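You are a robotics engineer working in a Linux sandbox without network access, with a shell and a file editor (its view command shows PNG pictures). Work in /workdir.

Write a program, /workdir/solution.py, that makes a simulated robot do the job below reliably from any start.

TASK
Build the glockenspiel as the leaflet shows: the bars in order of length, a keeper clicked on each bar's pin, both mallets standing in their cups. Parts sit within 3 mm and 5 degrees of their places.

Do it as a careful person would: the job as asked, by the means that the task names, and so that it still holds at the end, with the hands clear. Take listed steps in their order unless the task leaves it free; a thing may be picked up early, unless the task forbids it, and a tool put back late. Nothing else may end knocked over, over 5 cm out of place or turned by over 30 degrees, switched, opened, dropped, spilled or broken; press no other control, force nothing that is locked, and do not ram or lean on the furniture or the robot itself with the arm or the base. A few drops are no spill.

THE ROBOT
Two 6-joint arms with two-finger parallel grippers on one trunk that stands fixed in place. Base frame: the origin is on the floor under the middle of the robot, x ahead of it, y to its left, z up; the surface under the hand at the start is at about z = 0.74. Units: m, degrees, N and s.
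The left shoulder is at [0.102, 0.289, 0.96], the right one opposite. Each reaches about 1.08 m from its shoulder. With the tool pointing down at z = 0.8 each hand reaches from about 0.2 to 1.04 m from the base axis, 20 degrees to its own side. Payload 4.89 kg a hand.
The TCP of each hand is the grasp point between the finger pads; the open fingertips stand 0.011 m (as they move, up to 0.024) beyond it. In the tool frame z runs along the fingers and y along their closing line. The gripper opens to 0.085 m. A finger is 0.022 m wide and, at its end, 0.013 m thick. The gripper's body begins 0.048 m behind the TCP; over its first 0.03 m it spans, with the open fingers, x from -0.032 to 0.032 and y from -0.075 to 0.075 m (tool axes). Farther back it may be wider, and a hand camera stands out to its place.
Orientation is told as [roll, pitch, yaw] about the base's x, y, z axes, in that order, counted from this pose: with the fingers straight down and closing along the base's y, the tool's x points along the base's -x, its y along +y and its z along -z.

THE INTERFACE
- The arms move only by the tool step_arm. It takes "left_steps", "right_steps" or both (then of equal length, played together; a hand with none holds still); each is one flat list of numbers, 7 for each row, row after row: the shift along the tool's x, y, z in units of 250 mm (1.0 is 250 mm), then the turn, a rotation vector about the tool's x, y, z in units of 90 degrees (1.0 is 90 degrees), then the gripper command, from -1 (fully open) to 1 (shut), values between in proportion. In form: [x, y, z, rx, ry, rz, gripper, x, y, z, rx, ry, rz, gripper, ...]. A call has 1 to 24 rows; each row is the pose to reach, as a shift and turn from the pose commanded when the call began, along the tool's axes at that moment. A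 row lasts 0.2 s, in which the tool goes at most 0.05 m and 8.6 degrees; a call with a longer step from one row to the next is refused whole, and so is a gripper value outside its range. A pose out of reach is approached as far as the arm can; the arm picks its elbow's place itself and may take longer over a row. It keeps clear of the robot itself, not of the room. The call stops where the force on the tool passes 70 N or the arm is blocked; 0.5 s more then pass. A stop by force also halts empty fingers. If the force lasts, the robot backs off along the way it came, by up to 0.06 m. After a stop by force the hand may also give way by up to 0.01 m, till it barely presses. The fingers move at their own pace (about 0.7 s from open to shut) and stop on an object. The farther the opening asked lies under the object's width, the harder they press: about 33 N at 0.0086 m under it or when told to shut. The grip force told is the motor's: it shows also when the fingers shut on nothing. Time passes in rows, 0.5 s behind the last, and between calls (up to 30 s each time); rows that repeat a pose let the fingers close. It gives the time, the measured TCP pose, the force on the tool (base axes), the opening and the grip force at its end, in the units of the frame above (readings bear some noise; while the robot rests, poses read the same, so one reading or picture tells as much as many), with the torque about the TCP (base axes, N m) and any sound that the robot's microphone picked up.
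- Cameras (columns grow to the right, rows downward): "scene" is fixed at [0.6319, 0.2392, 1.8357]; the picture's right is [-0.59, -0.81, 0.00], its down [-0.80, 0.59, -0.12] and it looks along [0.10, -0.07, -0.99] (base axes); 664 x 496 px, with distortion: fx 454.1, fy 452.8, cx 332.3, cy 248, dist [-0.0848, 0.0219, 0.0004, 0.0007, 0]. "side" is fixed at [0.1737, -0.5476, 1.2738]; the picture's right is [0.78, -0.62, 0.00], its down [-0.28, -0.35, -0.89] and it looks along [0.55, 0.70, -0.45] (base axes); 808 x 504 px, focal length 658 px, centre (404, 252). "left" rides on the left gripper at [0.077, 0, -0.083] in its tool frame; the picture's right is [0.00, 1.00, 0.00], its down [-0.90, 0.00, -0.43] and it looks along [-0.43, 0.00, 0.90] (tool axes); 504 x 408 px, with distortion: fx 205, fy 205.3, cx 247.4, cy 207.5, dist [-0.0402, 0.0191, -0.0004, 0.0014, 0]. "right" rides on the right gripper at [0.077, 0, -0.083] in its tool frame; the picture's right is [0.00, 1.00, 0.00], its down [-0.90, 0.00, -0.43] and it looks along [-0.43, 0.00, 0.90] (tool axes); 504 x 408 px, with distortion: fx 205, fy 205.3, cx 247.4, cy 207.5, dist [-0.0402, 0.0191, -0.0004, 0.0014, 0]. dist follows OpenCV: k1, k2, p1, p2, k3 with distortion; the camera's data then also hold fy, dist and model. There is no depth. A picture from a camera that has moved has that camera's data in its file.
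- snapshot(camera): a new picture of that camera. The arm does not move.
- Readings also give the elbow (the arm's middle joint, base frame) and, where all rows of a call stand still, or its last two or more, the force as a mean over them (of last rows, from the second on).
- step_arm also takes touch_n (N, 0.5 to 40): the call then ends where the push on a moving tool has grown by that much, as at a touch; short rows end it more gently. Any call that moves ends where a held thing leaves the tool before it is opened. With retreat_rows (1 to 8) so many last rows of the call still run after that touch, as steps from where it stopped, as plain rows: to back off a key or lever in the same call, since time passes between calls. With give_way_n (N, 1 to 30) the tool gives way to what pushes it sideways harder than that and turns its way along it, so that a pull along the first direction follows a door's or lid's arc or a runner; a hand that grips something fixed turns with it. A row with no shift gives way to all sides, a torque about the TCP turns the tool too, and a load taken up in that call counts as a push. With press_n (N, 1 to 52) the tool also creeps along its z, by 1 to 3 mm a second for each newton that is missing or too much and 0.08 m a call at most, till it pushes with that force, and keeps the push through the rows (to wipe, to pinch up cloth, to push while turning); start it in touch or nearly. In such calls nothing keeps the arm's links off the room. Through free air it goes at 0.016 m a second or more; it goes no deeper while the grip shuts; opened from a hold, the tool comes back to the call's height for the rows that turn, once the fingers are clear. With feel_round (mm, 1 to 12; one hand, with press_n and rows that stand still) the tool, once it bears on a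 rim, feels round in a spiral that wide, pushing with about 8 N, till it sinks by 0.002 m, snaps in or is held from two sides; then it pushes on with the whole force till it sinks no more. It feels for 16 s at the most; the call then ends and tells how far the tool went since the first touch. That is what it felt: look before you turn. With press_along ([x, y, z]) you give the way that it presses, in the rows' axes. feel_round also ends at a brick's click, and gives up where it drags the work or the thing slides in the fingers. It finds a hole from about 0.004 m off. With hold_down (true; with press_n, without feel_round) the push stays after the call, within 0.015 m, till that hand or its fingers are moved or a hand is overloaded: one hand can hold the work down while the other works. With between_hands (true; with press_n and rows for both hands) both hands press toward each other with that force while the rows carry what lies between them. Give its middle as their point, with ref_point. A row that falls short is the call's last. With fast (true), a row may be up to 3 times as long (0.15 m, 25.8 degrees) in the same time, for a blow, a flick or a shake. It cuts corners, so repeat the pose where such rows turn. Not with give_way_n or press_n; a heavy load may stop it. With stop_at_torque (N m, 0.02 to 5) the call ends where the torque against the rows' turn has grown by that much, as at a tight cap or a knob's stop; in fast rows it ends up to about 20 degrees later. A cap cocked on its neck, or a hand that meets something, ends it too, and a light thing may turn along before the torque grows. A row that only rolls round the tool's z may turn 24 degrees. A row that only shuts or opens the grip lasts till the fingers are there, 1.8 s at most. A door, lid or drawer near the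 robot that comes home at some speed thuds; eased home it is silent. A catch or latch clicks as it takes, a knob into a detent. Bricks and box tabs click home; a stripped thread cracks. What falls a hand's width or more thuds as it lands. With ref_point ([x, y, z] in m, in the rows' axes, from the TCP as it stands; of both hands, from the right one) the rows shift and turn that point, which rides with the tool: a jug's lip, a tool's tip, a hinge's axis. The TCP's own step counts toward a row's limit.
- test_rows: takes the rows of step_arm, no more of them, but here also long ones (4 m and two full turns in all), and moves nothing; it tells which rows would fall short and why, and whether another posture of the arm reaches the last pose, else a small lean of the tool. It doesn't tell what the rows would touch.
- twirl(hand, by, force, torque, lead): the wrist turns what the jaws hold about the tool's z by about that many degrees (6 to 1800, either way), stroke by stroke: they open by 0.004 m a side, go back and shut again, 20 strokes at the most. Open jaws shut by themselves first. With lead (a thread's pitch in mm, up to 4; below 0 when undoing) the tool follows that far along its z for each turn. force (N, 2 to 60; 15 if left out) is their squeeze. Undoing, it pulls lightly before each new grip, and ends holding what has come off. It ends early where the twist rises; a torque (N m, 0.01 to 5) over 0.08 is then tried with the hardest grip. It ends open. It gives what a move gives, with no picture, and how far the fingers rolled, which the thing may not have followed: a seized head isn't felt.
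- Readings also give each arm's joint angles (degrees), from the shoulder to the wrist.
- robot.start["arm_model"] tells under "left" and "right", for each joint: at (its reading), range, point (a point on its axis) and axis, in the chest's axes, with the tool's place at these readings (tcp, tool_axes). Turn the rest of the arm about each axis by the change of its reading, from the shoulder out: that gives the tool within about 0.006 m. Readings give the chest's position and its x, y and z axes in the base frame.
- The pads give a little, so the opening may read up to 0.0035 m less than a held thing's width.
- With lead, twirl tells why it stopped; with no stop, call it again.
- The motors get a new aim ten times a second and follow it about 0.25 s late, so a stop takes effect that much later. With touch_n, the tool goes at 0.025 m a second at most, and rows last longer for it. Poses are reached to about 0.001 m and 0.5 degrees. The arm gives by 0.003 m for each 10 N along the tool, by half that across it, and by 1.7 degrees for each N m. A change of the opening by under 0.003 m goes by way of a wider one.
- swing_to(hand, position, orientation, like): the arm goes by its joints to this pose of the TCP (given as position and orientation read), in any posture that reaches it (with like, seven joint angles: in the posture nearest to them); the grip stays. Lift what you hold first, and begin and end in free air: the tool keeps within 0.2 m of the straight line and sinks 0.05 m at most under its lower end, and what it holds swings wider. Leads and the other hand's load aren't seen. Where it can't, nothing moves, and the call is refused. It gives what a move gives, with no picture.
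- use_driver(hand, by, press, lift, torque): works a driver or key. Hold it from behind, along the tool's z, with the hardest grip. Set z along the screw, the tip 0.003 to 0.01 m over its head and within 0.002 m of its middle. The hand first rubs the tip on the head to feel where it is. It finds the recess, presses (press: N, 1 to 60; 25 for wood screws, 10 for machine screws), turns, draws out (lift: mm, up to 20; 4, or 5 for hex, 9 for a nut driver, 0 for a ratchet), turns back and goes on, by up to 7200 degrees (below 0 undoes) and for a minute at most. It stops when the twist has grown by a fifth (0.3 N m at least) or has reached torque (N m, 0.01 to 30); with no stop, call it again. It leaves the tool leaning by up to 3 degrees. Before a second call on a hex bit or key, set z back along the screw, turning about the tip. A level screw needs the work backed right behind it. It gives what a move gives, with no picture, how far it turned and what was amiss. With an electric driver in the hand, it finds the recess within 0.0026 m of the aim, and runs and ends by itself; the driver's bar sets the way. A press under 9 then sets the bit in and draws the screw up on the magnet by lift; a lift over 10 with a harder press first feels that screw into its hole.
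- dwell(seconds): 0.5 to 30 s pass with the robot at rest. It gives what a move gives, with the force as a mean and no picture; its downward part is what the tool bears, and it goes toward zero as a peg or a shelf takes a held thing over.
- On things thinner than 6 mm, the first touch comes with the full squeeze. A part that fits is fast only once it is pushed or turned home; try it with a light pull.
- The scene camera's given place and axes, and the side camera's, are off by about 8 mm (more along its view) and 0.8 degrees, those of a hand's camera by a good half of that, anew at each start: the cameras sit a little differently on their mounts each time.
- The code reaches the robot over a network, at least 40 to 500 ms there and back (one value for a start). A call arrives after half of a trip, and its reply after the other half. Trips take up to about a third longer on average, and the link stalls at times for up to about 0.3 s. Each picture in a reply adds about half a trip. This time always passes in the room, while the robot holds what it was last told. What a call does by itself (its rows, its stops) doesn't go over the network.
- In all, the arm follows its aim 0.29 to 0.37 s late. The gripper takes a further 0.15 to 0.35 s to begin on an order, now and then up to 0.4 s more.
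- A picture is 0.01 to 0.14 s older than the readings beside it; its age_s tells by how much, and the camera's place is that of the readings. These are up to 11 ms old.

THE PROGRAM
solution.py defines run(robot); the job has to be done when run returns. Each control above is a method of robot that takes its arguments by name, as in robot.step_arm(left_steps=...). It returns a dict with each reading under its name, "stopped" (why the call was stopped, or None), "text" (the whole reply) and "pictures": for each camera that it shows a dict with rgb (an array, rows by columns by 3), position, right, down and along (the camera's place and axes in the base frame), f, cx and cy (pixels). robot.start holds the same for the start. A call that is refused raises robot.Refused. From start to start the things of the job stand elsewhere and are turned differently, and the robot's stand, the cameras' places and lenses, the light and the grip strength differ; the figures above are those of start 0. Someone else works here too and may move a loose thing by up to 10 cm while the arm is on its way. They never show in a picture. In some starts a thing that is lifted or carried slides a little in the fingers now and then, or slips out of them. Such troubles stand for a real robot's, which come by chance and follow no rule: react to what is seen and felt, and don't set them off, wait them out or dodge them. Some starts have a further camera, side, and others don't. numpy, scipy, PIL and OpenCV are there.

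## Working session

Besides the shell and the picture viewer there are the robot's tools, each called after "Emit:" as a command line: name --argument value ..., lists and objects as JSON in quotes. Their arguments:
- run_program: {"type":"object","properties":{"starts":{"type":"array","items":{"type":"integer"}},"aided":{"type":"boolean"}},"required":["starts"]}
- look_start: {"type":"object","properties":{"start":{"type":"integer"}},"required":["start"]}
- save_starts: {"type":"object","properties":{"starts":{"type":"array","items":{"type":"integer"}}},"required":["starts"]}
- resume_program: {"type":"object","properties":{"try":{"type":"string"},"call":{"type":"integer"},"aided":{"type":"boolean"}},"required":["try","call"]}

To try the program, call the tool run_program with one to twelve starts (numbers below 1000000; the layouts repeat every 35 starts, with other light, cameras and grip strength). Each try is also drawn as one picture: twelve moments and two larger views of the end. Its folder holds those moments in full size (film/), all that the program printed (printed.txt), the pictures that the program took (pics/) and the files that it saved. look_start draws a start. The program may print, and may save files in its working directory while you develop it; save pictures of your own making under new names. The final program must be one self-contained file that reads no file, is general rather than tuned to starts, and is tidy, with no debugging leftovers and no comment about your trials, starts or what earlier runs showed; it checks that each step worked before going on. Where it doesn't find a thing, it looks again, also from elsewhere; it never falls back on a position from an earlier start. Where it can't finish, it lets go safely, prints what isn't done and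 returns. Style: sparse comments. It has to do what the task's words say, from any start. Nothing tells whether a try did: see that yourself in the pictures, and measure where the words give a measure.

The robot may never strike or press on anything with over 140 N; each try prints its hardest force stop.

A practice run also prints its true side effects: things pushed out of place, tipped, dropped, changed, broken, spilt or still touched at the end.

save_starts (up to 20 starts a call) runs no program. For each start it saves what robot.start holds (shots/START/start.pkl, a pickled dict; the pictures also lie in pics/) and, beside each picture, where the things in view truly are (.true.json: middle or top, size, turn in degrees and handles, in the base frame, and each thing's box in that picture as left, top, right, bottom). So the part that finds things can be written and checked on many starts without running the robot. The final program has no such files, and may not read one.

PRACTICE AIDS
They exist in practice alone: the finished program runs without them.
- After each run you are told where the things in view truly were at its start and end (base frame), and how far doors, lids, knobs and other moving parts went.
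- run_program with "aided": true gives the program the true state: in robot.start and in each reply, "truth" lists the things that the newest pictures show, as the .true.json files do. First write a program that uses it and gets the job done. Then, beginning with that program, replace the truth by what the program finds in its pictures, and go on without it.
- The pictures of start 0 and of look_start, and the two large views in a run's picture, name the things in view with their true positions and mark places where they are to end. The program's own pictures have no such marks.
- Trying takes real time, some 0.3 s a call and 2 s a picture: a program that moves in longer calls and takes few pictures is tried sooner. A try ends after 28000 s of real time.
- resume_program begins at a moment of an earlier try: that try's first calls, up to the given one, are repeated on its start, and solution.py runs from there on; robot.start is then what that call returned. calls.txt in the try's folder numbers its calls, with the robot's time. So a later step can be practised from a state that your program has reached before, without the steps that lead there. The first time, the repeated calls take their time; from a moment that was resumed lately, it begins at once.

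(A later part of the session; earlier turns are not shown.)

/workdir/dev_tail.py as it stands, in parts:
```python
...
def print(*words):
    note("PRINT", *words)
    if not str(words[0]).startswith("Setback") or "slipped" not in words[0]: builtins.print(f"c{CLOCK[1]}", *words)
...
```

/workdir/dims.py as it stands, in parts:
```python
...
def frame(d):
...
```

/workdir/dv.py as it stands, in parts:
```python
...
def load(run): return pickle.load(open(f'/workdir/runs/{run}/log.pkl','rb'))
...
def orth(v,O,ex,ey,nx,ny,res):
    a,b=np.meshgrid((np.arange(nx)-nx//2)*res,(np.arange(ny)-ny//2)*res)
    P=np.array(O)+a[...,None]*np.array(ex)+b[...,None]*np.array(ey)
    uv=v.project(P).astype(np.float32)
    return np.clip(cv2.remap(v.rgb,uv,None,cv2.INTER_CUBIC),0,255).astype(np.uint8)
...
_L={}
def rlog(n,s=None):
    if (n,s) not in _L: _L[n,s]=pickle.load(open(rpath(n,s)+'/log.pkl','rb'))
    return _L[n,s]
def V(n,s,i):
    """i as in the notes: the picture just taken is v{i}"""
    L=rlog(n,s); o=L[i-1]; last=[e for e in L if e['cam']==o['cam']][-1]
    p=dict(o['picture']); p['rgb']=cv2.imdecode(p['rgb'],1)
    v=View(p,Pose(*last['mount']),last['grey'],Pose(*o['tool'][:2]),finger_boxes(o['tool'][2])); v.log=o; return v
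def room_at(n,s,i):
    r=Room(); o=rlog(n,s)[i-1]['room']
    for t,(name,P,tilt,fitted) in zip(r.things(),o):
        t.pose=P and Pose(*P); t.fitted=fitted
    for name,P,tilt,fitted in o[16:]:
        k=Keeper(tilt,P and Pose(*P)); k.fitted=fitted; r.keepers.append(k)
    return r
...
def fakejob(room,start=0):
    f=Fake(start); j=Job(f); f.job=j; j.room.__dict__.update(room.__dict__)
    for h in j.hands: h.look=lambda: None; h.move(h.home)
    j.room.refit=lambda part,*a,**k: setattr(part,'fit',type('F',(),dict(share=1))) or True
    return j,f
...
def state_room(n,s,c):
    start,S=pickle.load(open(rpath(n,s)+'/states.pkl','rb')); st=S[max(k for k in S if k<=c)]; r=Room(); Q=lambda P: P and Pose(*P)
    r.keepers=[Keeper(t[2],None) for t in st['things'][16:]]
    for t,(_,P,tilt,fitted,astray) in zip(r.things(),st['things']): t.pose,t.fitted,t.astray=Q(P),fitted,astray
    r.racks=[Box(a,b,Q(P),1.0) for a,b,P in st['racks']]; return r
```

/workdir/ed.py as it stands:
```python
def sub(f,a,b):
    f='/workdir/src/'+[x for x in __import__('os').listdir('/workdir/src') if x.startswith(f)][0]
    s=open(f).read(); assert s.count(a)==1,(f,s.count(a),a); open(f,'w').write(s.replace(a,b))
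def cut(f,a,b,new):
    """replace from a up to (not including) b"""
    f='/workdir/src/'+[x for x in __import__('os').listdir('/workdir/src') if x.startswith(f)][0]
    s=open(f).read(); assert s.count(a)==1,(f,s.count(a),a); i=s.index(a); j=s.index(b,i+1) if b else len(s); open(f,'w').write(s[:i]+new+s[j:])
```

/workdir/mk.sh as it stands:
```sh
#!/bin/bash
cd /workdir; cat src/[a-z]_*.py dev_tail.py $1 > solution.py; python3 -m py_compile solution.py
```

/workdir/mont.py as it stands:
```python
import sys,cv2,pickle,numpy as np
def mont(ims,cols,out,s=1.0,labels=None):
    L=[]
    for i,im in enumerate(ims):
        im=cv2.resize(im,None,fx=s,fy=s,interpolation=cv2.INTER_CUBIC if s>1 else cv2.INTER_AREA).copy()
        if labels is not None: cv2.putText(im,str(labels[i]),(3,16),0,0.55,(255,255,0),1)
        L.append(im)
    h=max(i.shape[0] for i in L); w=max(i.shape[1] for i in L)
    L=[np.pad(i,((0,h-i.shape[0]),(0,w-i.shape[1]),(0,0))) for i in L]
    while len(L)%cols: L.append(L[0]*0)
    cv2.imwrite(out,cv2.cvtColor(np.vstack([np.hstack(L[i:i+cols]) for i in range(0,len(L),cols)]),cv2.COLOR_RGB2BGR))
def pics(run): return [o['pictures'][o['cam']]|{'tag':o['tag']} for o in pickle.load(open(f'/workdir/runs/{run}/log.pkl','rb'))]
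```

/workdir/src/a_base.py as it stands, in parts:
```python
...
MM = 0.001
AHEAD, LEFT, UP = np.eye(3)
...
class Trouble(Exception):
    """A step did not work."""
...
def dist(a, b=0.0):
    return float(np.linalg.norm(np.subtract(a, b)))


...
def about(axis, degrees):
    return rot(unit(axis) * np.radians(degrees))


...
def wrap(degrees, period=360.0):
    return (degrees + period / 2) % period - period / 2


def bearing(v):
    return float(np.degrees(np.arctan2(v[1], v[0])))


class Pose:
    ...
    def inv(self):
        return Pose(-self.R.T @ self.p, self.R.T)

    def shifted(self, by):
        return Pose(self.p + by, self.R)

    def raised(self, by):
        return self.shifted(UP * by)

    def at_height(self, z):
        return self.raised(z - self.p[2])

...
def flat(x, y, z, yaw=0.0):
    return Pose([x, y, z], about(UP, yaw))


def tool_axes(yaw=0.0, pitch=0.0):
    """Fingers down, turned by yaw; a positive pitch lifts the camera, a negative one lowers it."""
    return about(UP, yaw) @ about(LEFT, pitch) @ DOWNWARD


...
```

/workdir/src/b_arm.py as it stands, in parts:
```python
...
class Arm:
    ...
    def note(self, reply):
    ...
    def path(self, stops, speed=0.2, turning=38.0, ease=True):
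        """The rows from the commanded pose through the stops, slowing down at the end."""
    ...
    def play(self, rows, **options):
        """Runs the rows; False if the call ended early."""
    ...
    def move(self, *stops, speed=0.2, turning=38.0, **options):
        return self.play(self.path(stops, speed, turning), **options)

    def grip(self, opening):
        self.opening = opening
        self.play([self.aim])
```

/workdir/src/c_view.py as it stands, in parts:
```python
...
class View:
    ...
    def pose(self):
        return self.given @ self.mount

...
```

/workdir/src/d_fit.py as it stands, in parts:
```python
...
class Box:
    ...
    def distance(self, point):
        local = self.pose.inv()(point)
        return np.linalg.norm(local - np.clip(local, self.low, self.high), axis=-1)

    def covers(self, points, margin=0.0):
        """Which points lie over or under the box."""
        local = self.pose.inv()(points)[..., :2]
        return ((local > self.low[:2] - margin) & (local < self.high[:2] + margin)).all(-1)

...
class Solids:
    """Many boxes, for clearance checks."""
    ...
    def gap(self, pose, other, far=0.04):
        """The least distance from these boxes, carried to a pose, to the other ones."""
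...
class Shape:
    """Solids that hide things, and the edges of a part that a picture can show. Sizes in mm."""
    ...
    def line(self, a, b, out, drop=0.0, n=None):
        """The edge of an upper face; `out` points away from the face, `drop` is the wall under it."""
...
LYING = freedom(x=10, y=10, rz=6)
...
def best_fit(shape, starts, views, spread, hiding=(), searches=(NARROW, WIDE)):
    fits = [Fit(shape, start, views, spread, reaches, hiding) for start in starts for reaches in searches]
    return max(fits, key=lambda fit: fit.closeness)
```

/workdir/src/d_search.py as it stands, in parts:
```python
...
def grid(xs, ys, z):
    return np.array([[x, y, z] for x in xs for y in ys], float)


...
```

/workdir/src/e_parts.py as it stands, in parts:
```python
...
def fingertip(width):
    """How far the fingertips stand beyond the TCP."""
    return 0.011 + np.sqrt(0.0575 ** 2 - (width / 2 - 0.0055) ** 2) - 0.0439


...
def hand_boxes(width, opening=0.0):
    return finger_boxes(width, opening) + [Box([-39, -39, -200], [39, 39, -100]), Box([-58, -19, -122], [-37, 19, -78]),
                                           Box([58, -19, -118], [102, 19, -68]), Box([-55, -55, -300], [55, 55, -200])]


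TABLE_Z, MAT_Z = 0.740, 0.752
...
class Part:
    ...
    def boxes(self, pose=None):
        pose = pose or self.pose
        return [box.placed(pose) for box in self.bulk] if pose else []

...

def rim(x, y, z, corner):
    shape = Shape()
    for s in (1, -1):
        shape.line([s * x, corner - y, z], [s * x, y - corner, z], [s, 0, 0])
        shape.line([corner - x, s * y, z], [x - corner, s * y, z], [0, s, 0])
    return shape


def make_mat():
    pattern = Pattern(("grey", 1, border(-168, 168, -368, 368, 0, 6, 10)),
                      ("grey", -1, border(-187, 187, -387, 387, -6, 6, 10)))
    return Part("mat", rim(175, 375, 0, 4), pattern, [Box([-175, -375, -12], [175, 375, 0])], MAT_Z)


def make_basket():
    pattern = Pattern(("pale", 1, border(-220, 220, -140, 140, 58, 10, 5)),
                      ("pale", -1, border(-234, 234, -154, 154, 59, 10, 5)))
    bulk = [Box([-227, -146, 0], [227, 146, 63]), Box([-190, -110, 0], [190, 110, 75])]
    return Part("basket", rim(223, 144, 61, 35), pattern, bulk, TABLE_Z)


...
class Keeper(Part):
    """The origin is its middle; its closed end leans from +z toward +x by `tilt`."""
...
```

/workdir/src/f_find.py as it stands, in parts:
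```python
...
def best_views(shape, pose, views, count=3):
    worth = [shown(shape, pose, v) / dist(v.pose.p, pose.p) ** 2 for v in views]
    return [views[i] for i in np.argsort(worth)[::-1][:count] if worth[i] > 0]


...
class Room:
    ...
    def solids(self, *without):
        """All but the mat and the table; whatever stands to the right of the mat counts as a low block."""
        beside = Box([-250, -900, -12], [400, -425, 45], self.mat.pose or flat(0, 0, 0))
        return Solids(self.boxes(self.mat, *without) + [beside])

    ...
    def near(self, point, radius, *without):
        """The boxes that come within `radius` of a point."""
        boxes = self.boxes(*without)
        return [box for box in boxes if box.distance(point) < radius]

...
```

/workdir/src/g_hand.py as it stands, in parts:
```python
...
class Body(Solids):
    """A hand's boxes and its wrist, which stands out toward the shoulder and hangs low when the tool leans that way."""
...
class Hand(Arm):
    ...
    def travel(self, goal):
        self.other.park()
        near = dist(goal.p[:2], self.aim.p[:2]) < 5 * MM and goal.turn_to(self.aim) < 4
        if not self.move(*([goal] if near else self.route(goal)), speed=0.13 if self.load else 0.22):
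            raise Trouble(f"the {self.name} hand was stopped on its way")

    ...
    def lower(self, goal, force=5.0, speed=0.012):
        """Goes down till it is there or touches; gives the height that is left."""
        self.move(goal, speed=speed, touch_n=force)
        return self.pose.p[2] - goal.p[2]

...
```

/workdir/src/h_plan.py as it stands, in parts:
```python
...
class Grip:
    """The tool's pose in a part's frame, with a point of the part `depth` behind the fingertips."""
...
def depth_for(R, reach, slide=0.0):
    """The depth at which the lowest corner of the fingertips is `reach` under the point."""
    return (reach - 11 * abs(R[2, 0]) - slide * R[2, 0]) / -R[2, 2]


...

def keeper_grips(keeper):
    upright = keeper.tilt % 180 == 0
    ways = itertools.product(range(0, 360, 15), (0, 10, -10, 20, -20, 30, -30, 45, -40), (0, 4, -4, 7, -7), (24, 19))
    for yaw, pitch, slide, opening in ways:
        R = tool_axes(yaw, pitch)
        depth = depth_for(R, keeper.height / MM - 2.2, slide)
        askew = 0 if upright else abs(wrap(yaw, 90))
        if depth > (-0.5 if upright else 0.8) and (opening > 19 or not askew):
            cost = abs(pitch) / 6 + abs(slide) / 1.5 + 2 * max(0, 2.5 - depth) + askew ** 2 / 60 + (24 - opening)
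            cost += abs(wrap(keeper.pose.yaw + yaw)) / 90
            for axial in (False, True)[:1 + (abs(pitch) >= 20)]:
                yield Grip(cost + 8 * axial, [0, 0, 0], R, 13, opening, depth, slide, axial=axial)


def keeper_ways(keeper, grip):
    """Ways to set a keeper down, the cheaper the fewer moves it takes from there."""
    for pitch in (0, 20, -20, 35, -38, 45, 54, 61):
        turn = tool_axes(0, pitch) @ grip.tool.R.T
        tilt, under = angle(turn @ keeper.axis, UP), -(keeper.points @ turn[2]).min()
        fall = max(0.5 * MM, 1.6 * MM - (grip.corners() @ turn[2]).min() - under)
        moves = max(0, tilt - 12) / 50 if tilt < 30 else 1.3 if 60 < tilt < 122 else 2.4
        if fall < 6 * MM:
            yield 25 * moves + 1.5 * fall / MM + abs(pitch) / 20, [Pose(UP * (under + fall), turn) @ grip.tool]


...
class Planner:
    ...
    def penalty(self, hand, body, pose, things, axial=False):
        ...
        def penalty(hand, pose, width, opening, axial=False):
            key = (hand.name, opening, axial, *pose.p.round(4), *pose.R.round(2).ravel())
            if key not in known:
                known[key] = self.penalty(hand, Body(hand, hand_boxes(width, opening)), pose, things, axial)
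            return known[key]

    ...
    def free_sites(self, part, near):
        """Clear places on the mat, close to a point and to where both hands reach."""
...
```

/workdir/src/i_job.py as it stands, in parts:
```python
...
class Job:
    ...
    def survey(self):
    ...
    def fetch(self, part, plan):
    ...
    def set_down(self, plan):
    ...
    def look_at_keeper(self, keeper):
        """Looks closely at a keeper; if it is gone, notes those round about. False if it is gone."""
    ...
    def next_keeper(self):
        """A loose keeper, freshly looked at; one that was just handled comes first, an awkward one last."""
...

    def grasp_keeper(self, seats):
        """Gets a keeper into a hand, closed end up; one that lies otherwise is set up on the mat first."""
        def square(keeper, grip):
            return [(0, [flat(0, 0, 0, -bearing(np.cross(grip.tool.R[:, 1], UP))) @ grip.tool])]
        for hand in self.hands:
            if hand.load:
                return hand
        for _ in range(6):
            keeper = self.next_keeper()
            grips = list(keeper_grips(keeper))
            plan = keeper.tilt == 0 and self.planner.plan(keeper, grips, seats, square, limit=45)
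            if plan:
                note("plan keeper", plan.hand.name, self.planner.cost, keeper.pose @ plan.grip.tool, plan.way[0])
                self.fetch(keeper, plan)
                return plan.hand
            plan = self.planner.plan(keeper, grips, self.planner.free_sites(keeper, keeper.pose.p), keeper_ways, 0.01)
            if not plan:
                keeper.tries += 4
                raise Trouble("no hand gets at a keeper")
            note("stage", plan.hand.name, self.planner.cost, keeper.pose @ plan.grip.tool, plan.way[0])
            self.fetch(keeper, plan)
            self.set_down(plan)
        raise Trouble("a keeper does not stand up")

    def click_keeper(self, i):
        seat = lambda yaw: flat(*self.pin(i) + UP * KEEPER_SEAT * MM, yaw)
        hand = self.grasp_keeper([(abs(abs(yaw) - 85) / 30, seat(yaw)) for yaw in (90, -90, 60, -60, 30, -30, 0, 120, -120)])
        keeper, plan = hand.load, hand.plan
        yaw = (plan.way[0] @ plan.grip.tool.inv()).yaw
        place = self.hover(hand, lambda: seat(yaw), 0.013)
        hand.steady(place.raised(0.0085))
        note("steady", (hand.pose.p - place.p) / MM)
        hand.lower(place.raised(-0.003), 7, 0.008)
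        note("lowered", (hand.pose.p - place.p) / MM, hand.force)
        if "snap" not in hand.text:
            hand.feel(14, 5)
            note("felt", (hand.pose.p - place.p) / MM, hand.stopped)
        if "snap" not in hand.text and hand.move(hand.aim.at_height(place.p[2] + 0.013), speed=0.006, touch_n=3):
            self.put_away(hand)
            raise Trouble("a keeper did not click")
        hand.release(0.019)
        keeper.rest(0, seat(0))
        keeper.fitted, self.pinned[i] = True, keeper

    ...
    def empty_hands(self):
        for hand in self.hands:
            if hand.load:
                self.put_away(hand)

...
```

View /workdir/my/a.png

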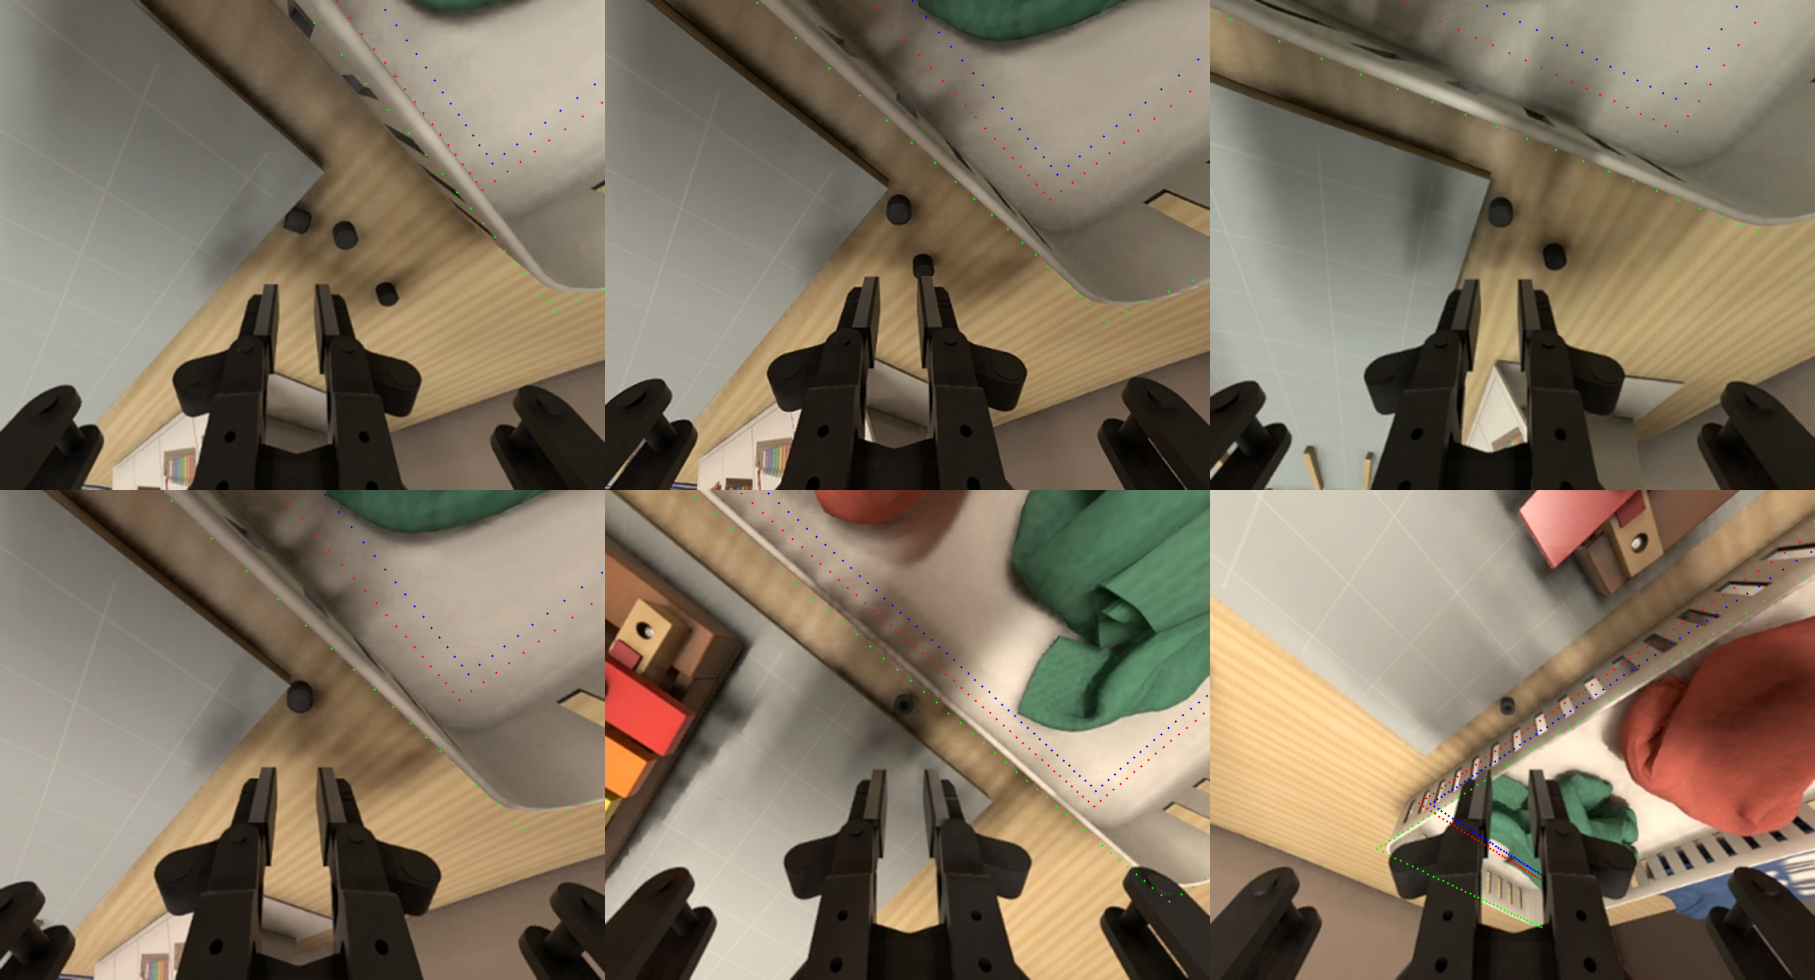

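```bash
cd /workdir && python3 - <<'EOF'
import json,glob,numpy as np,cv2
L=json.load(open('shots/11/pics/000_scene.true.json'))['things']; print(L[0], [x for x in L if 'keeper' in x['name']][:1], [x['name'] for x in L])
EOF
```

```text
{'name': 'glockenspiel frame', 'centre': [0.655, 0.271, 0.772], 'size': [0.362, 0.132, 0.04], 'yaw': -90.0, 'tilt': 0, 'foot_top_z': [0.752, 0.792], 'box': [173, 245, 349, 359]} [{'name': 'bar keeper', 'centre': [0.985, 0.367, 0.746], 'size': [0.013, 0.013, 0.012], 'yaw': -34.0, 'tilt': 0, 'foot_top_z': [0.74, 0.752], 'box': [137, 234, 145, 240]}] ['glockenspiel frame', 'red felt rail', 'green felt rail', 'red note bar', 'orange note bar', 'yellow note bar', 'green note bar', 'teal note bar', 'blue note bar', 'purple note bar', 'white note bar', 'mallet', 'mallet', 'bar keeper', 'bar keeper', 'bar keeper']
```

```bash
cd /workdir && cat > t14.py <<'EOF'
from dv import *
im=np.full((800,700,3),255,np.uint8)
px=lambda x,y:(int(100+(x+0.19)*1000),int(700-(y+0.3)*900))
cv2.rectangle(im,px(-0.175,-0.375),px(0.175,0.375),(150,150,150),1); cv2.rectangle(im,px(-0.18,0.403),px(0.268,0.5),(0,0,0),1); cv2.rectangle(im,px(-0.151,-0.005),px(-0.019,0.357),(120,60,0),1)
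seen=set()
for n in (27,22,21,19):
    for d in glob.glob(f'runs/{n:03d}_start*'):
        s=int(d.split('start')[1])
        if s in seen: continue
        seen.add(s)
        try: r=state_room(n,s,40)
        except Exception as e: continue
        for k in r.keepers:
            p=r.mat.pose.inv()(k.pose.p); cv2.circle(im,px(*p[:2]),6,(255,0,0) if p[2]>0 else (0,0,255),1); cv2.putText(im,str(s),tuple(np.add(px(*p[:2]),[7,3]).tolist()),0,0.3,(0,120,0))
cv2.imwrite('my/a.png',im[:,:,::-1]); print(len(seen))
EOF
python3 t14.py; grep -h "keeper True" runs/027_start*/notes.txt runs/022_start*/notes.txt | awk '{print $0}' | sed 's/.*\]> \[\[//' | awk '{print $2}' | sort | uniq -c
```

```text
23
    208 0
     15 180
     29 90
```

View /workdir/my/a.png

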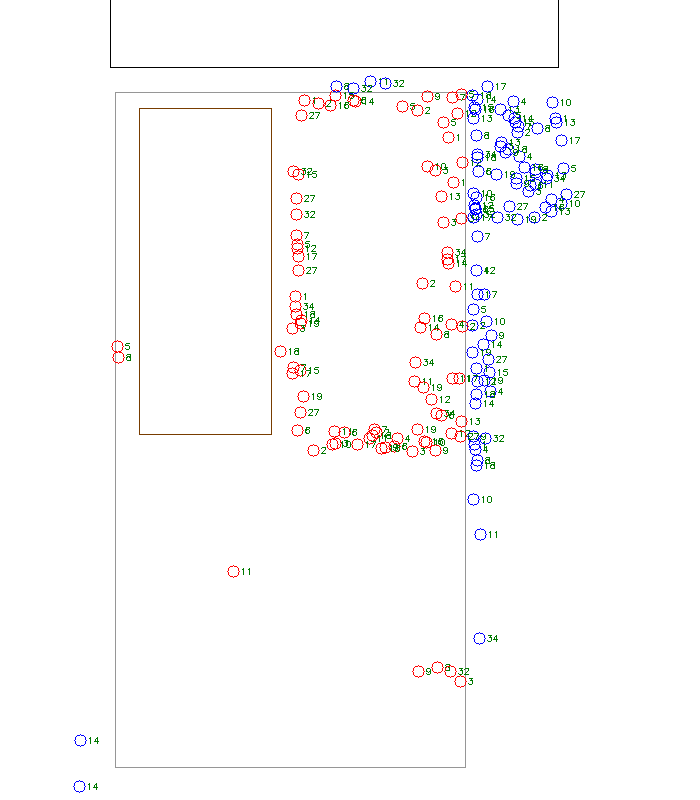

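```bash
cd /workdir && cat > t13.py <<'EOF'
from dv import *
ims=[]
for s,n in ((13,73),(14,75),(15,89),(18,95),(11,81),(11,83)):
    v=V(27,s,n); r=room_at(27,s,n); B=r.basket.pose
    for z in (0,61):
        im=orth(v,B([0.06 if s==11 else 0.14,-0.144,z*MM]),B.R[:,0],-B.R[:,1],400,300,0.00025)
        for d in (-10,-5,0,5,10): cv2.line(im,(190 if d else 170,150+4*d),(210 if d else 230,150+4*d),(255,0,0),1)
        ims.append(im)
    print(s,(r.mat.pose.inv()@B))
mont(ims,4,'my/a.png',1)
EOF
python3 t13.py
```

```text
13 <[ 44.9 547.3 -12. ] [-0.  0.  0.]>
14 <[ 45.  548.6 -12. ] [-0.1  0.   0. ]>
15 <[ 45.4 548.7 -12. ] [0. 0. 0.]>
18 <[ 46.3 549.5 -12. ] [-0.  0.  0.]>
11 <[ 44.5 546.9 -12. ] [0.2 0.  0. ]>
11 <[ 44.5 546.9 -12. ] [0.2 0.  0. ]>
```

View /workdir/my/a.png

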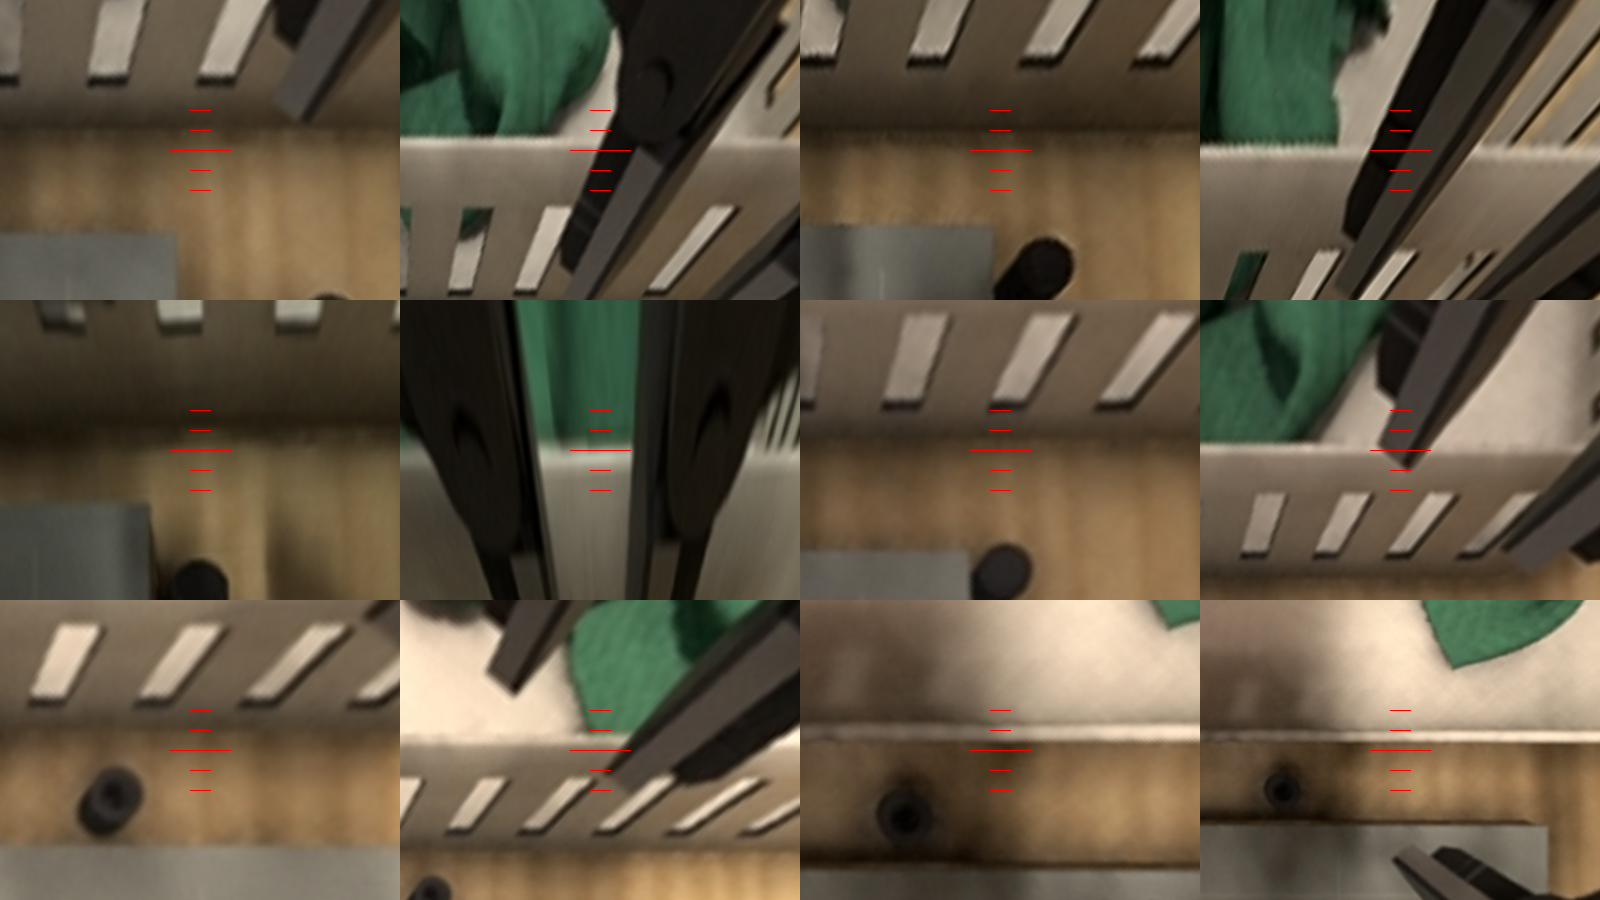

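```bash
cd /workdir && cat > t15.py <<'EOF'
from dv import *
data=[]
for s in (4,5,10,11,12,13,14,15,18,19):
    L=rlog(27,s); r=room_at(27,s,20)
    vs=[V(27,s,i+1) for i in range(16) if L[i]['cam']=='left'][:4]
    for v in vs: pass
    data.append((s,r,vs)); _L.clear()
from dv import _L
EOF
sed -i 's/^from dv import \*/from dv import *\nfrom dv import _L/' t15.py; cat >> t15.py <<'EOF'
for x,y,z in ((223,144,61),(220,140,60),(219,139,60),(221,141,60),(220,140,62),(220,140,58),(222,142,60)):
    sh=rim(x,y,z,35); out=[]
    for s,r,vs in data:
        f=best_fit(sh,[r.basket.pose],best_views(sh,r.basket.pose,vs,4),LYING); P=r.mat.pose.inv()@f.pose
        out.append((f.closeness,P.p[0]*1e3,P.p[1]*1e3-y))
    o=np.array(out); print(x,y,z,'closeness',o[:,0].mean().round(3),'x',o[:,1].round(0),'wall',o[:,2].round(1))
EOF
python3 t15.py
```

```text
223 144 61 closeness 0.536 x [45. 45. 51. 45. 51. 45. 45. 45. 46. 45.] wall [405.  408.  407.1 404.8 384.9 403.3 404.6 404.7 405.5 405.5]
220 140 60 closeness 0.537 x [41. 45. 48. 46. 54. 41. 42. 42. 48. 42.] wall [408.  408.2 408.4 407.7 384.7 407.7 407.1 405.  408.  408. ]
219 139 60 closeness 0.533 x [44. 47. 47. 47. 52. 45. 47. 47. 47. 45.] wall [408.  408.2 408.4 407.7 390.5 407.7 407.1 405.  408.  407.9]
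221 141 60 closeness 0.543 x [42. 43. 49. 42. 54. 42. 43. 43. 44. 43.] wall [408.  408.3 408.4 404.7 385.3 407.7 407.1 405.  408.  408. ]
220 140 62 closeness 0.526 x [42. 42. 49. 42. 53. 42. 42. 43. 44. 43.] wall [408.4 408.1 408.9 407.3 384.4 407.3 406.7 404.3 408.  407.6]
220 140 58 closeness 0.553 x [45. 47. 47. 45. 53. 45. 47. 47. 47. 45.] wall [407.3 407.9 407.6 407.9 386.3 408.  407.4 405.7 407.8 408.2]
222 142 60 closeness 0.609 x [43. 44. 50. 43. 50. 43. 44. 44. 45. 44.] wall [407.8 408.2 408.2 404.8 385.5 407.8 407.2 405.  408.  408. ]
```

```bash
cd /workdir && python3 - <<'EOF'
s=open('t15.py').read()
s=s[:s.index('for x,y,z in')]+'''
for x,y,z,w in ((222,142,60,0),(222,142,59,0),(222,142,58,0),(222,142,60,3),(222,142,59,3),(223,143,60,0),(222.5,142.5,60,2.5)):
    sh=rim(x,y,z,35); out=[]
    if w: sh.edges+=rim(x+w,y+w,z,35).edges
    for s,r,vs in data:
        f=best_fit(sh,[r.basket.pose],best_views(sh,r.basket.pose,vs,4),LYING); P=r.mat.pose.inv()@f.pose
        out.append((f.closeness,P.p[0]*1e3,P.p[1]*1e3-145))
    o=np.array(out); print(x,y,z,w,'closeness',o[:,0].mean().round(3),'x',o[:,1].round(0),'wall',o[:,2].round(1))
'''
open('t15.py','w').write(s)
EOF
python3 t15.py
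```

```text
222 142 60 0 closeness 0.609 x [43. 44. 50. 43. 50. 43. 44. 44. 45. 44.] wall [404.8 405.2 405.2 401.8 382.5 404.8 404.2 402.  405.  405. ]
222 142 59 0 closeness 0.545 x [43. 43. 50. 43. 50. 43. 43. 44. 44. 43.] wall [405.3 405.3 405.7 402.1 382.9 402.1 404.2 402.4 405.  405.1]
222 142 58 0 closeness 0.524 x [43. 43. 49. 42. 50. 43. 43. 43. 44. 43.] wall [404.2 404.9 404.7 402.2 383.2 402.1 404.4 402.7 404.8 405.2]
222 142 60 3 closeness 0.577 x [46. 47. 50. 46. 50. 46. 47. 47. 48. 47.] wall [404.9 405.2 405.2 404.7 383.  404.8 404.3 404.8 405.  405.1]
222 142 59 3 closeness 0.481 x [46. 46. 50. 46. 50. 47. 47. 47. 47. 47.] wall [405.7 406.5 406.  404.8 383.2 405.1 404.3 405.1 405.8 405.7]
223 143 60 0 closeness 0.547 x [44. 45. 48. 44. 51. 44. 45. 45. 46. 45.] wall [403.2 403.3 403.  402.8 383.5 402.8 402.9 403.  406.1 403.6]
222.5 142.5 60 2.5 closeness 0.53 x [46. 47. 50. 46. 50. 46. 47. 48. 48. 47.] wall [405.  405.4 405.1 405.  383.2 405.1 404.5 405.  405.2 405.3]
```

```bash
cd /workdir && python3 - <<'EOF'
from ed import *
cut('e_parts','def rim(x, y, z, corner):','def make_mat','''def rim(z, corner, *sizes):
    shape = Shape()
    for (x, y), s in itertools.product(sizes, (1, -1)):
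        shape.line([s * x, corner - y, z], [s * x, y - corner, z], [s, 0, 0])
        shape.line([corner - x, s * y, z], [x - corner, s * y, z], [0, s, 0])
    return shape


''')
sub('e_parts','rim(175, 375, 0, 4)','rim(0, 4, (175, 375))')
sub('e_parts','''[Box([-227, -146, 0], [227, 146, 63]), Box([-190, -110, 0], [190, 110, 75])]''','''[Box([-228, -145.5, 0], [228, 145.5, 61]), Box([-190, -110, 0], [190, 110, 75])]''')
sub('e_parts','rim(223, 144, 61, 35)','rim(60, 35, (222, 142), (225, 145))')
cut('h_plan','def keeper_grips(keeper):','def keeper_ways','''def keeper_grips(keeper, square):
    """Grips from all round; `square` is the yaw of the edges between which the fingers may have to fit."""
    upright = keeper.tilt % 180 == 0
    ways = itertools.product(range(0, 360, 15), (0, 10, -10, 20, -20, 30, -30, 45, -40), (0, 4, -4, 7, -7), (24, 19))
    for yaw, pitch, slide, opening in ways:
        yaw += square - keeper.pose.yaw
        R = tool_axes(yaw, pitch)
        depth = depth_for(R, keeper.height / MM - 2.2, slide)
        askew = 0 if upright else abs(wrap(yaw, 90))
        if depth > (-0.5 if upright else 0.8) and (opening > 19 or askew < 8):
            cost = abs(pitch) / 6 + abs(slide) / 1.5 + 2 * max(0, 2.5 - depth) + askew ** 2 / 60 + (24 - opening)
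            cost += abs(wrap(keeper.pose.yaw + yaw)) / 90
            for axial in (False, True)[:1 + (abs(pitch) >= 20)]:
                yield Grip(cost + 8 * axial, [0, 0, 0], R, 13, opening, depth, slide, axial=axial)


def tight_grips(keeper, square):
    """Grips for a keeper between a step and a wall, good enough to get it out: the hand also leans sideways."""
    leans = [(0, pitch) for pitch in (0, 7, -7, 12, -12)] + [(lean, 0) for lean in (5, -5, 10, -10, 15, -15)]
    for yaw, (lean, pitch), slide in itertools.product(range(0, 360, 90), leans, np.arange(-9, 9.1, 1.5)):
        yaw += square - keeper.pose.yaw
        R = tool_axes(yaw, pitch) @ about(AHEAD, lean)
        askew = 0 if keeper.tilt % 180 == 0 else abs(wrap(yaw, 90))
        opening = 17.5 + askew / 10
        reach = keeper.height / MM - 1.6 - (opening / 2 + 13) * abs(R[2, 1])
        cost = 15 + abs(lean) + abs(pitch) / 6 + slide ** 2 / 12 + abs(wrap(keeper.pose.yaw + yaw)) / 90
        yield Grip(cost, [0, 0, 0], R, 13, opening, depth_for(R, reach, slide), slide, tolerance=3.2 + askew / 20)


''')
sub('i_job','''            grips = list(keeper_grips(keeper))
''','''            grips = list(keeper_grips(keeper, self.room.mat.pose.yaw))
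''')
sub('i_job','''            plan = self.planner.plan(keeper, grips, self.planner.free_sites(keeper, keeper.pose.p), keeper_ways, 0.01)
            if not plan:''','''            grips += tight_grips(keeper, self.room.mat.pose.yaw)
            plan = self.planner.plan(keeper, grips, self.planner.free_sites(keeper, keeper.pose.p), keeper_ways, 0.01)
            if not plan:''')
EOF
cat > t8b.py <<'EOF'
from dv import *
import multiprocessing as mp
r=state_room(27,14,290); j,f=fakejob(r,14); r=j.room; r.keepers[:]=[k for k in r.keepers if k.fitted]
F=r.frame.pose; M=r.mat.pose
def job(a):
    x,y,tilt,yaw=a; k=Keeper(tilt,None)
    z=MAT_Z if r.mat.boxes()[0].covers(np.array([x,y,0])) else TABLE_Z
    k.pose=flat(x,y,z+k.height,yaw)
    if Solids(k.boxes()).gap(Pose(UP*MM),Solids(r.boxes()))<0: return '#'
    G=sorted([*keeper_grips(k,M.yaw),*tight_grips(k,M.yaw)],key=lambda g:g.cost); th=r.solids(); h=j.hands[1]; B={}
    for g in G:
        if g.opening not in B: B[g.opening]=Body(h,hand_boxes(g.width,g.opening))
        if j.planner.penalty(h,B[g.opening],k.pose@g.tool,th,g.axial)<99: return 'a' if g.axial else '.' if g.cost<10 else 'o' if g.cost<15 else 't' if g.cost<28 else 'T'
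    return 'X'
for wall in (405,383):
  r.basket.pose=(M@flat(0.047,(wall+145)*MM,0)).at_height(TABLE_Z); print('wall',wall)
  with mp.Pool(2) as P:
    for y in np.arange(wall-8,325 if wall>400 else 310,-5):
        row=[M([x,y*MM,0])[:2] for x in (0.1,0.17,0.182,0.186,0.191,0.197,0.204)]
        print(y,*[''.join(P.map(job,[(*p,tilt,yaw) for p in row])) for tilt,yaw in ((0,0),(90,20))],flush=True)
EOF
time python3 t8b.py
```

```text
wall 405
397 ....... ooooooo
392 ....... .......
387 ....... oooooo.
382 ....... ##oooo.
377 ##XX... ##XXtt.
372 ..TTTT. ..#TTT.
367 ..tttt. ..#ttt.
362 ..tttt. ..#ttt.
357 ..tttt. ..#ttt.
352 ..ttto. ..#ttt.
347 ..ttto. ..#ttt.
342 ..ttt.. ..#tt..
337 ..ttt.. ..#tt..
332 ..tt... ..#to..
327 ....... ..#....
wall 383
375 ##XXXX. ##XXXXo
370 ..XXXX. ..#XXX.
365 ..XXXX. ..#XXX.
360 ..XXXX. ..#XXX.
355 ..XXXX. ..#XXX.
350 ..TTTT. ..#TTT.
345 ..tttt. ..#ttt.
340 ..tttt. ..#ttt.
335 ..tttt. ..#ttt.
330 ..ttto. ..#ttt.
325 ..ttto. ..#ttt.
320 ..ttt.. ..#tt..
315 ..ttt.. ..#tt..
real	1m18.933s
user	2m24.731s
sys	0m0.203s
```

```bash
cd /workdir && python3 - <<'EOF'
from ed import *
s=open('src/h_plan.py').read().rstrip('\n')+'''

    def drag(self, keeper):
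        """A hand and the two ends of a stroke that draws a keeper into the open under the shut fingertips."""
        things, spot, best = self.room.solids(keeper), keeper.pose.p, (np.inf, None)
        walls = [box for box in self.room.near(spot, 0.1, keeper) if box.distance(spot) < box.distance(spot - 4 * MM * UP) + MM]
        offsets = grid(*[(0, 3, -3, 6, -6, 8, -8)] * 2, 0) * MM
        for turn in range(0, 360, 45):
            way = 0.03 * about(UP, turn + self.room.mat.pose.yaw) @ AHEAD
            clear = [min([0.04, *(box.distance(spot + k * way) for box in walls)]) for k in (0, 0.3, 0.6, 1)]
            for hand, yaw, offset in itertools.product(self.hands, (90, -90, 0), offsets) if min(clear) >= clear[0] else ():
                cost = 1000 * (dist(offset) - clear[-1])
                start = Pose(spot + offset + UP * (keeper.height + fingertip(0.0)), tool_axes(yaw + self.room.mat.pose.yaw))
                for pose in (start, start.shifted(way)):
                    if cost < best[0]:
                        cost += self.penalty(hand, Body(hand, hand_boxes(0.0)), pose, things)
                best = min(best, (cost, (hand, start, start.shifted(way))), key=lambda b: b[0])
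        return best[1]


'''
open('src/h_plan.py','w').write(s)
cut('i_job','''    def grasp_keeper(self, seats):''','''    def click_keeper''','''    def draw_out(self, keeper):
        """Draws a keeper out of a corner in which no grip fits."""
        stroke = self.planner.drag(keeper)
        keeper.tries += 2 if stroke else 4
        if not stroke:
            raise Trouble("no hand gets at a keeper")
        hand, start, stop = stroke
        note("drag", keeper.pose, start, stop)
        hand.opening, keeper.astray = 0.0, True
        hand.travel(start.raised(0.015))
        if abs(hand.lower(start.raised(-0.003), 2, 0.008)) < 5 * MM:
            hand.play(hand.path([hand.aim.shifted(stop.p - start.p)], 0.015), press_n=3)
        note("dragged", hand.pose, hand.force)
        keeper.pose = keeper.pose.shifted((stop.p - start.p) / 2)
        hand.move(hand.aim.raised(0.025), speed=0.06)

    def stand_up(self, keeper):
        """Gets a keeper out of a narrow place, or nearer to standing closed end up."""
        square, sites = self.room.mat.pose.yaw, self.planner.free_sites(keeper, keeper.pose.p)
        plan = self.planner.plan(keeper, [*keeper_grips(keeper, square), *tight_grips(keeper, square)], sites, keeper_ways, 0.01)
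        if not plan:
            return self.draw_out(keeper)
        note("stage", plan.hand.name, self.planner.cost, keeper.pose @ plan.grip.tool, plan.way[0])
        self.fetch(keeper, plan)
        self.set_down(plan)

    def grasp_keeper(self, seats):
        """Gets a keeper into a hand, closed end up; one that lies otherwise is set up on the mat first."""
        def level(keeper, grip):
            return [(0, [flat(0, 0, 0, -bearing(np.cross(grip.tool.R[:, 1], UP))) @ grip.tool])]
        for hand in self.hands:
            if hand.load:
                return hand
        for _ in range(6):
            keeper = self.next_keeper()
            grips = keeper_grips(keeper, self.room.mat.pose.yaw)
            plan = keeper.tilt == 0 and self.planner.plan(keeper, grips, seats, level, limit=45)
            if plan:
                note("plan keeper", plan.hand.name, self.planner.cost, keeper.pose @ plan.grip.tool, plan.way[0])
                self.fetch(keeper, plan)
                return plan.hand
            self.stand_up(keeper)
        raise Trouble("a keeper does not stand up")

''')
EOF
cat > x4.py <<'EOF'
def work(self):
    self.survey(); room=self.room
    rel=lambda k: room.mat.pose.inv()(k.pose.p)
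    tight=min(room.keepers,key=lambda k: min(dist(rel(k)[:2],[0.185,0.36]),dist(rel(k)[:2],[0.08,0.387])))
    def attempt(k,action):
        try:
            if self.look_at_keeper(k):
                builtins.print("before",k.pose,k.tilt); action(k)
                known=set(room.keepers)
                if not self.look_at_keeper(k):
                    k=min([o for o in room.keepers if o.urgent],key=lambda o: dist(o.pose.p,k.pose.p)); self.look_at_keeper(k)
                builtins.print("after",k.pose,k.tilt)
        except Trouble as t: print(t)
        self.empty_hands(); return k
    for k in sorted(room.keepers,key=lambda k: dist(k.pose.p,tight.pose.p))[1:3]:
        if dist(k.pose.p,tight.pose.p)<0.05: attempt(k,self.stand_up)
    attempt(tight,self.stand_up)
    edge=[k for k in room.keepers if 0.175<rel(k)[0]<0.2]
    if edge: attempt(edge[0],self.draw_out)
Job.work=work
Job.open_steps=lambda self: []
EOF
./mk.sh x4.py
```

```text
(no output)
```

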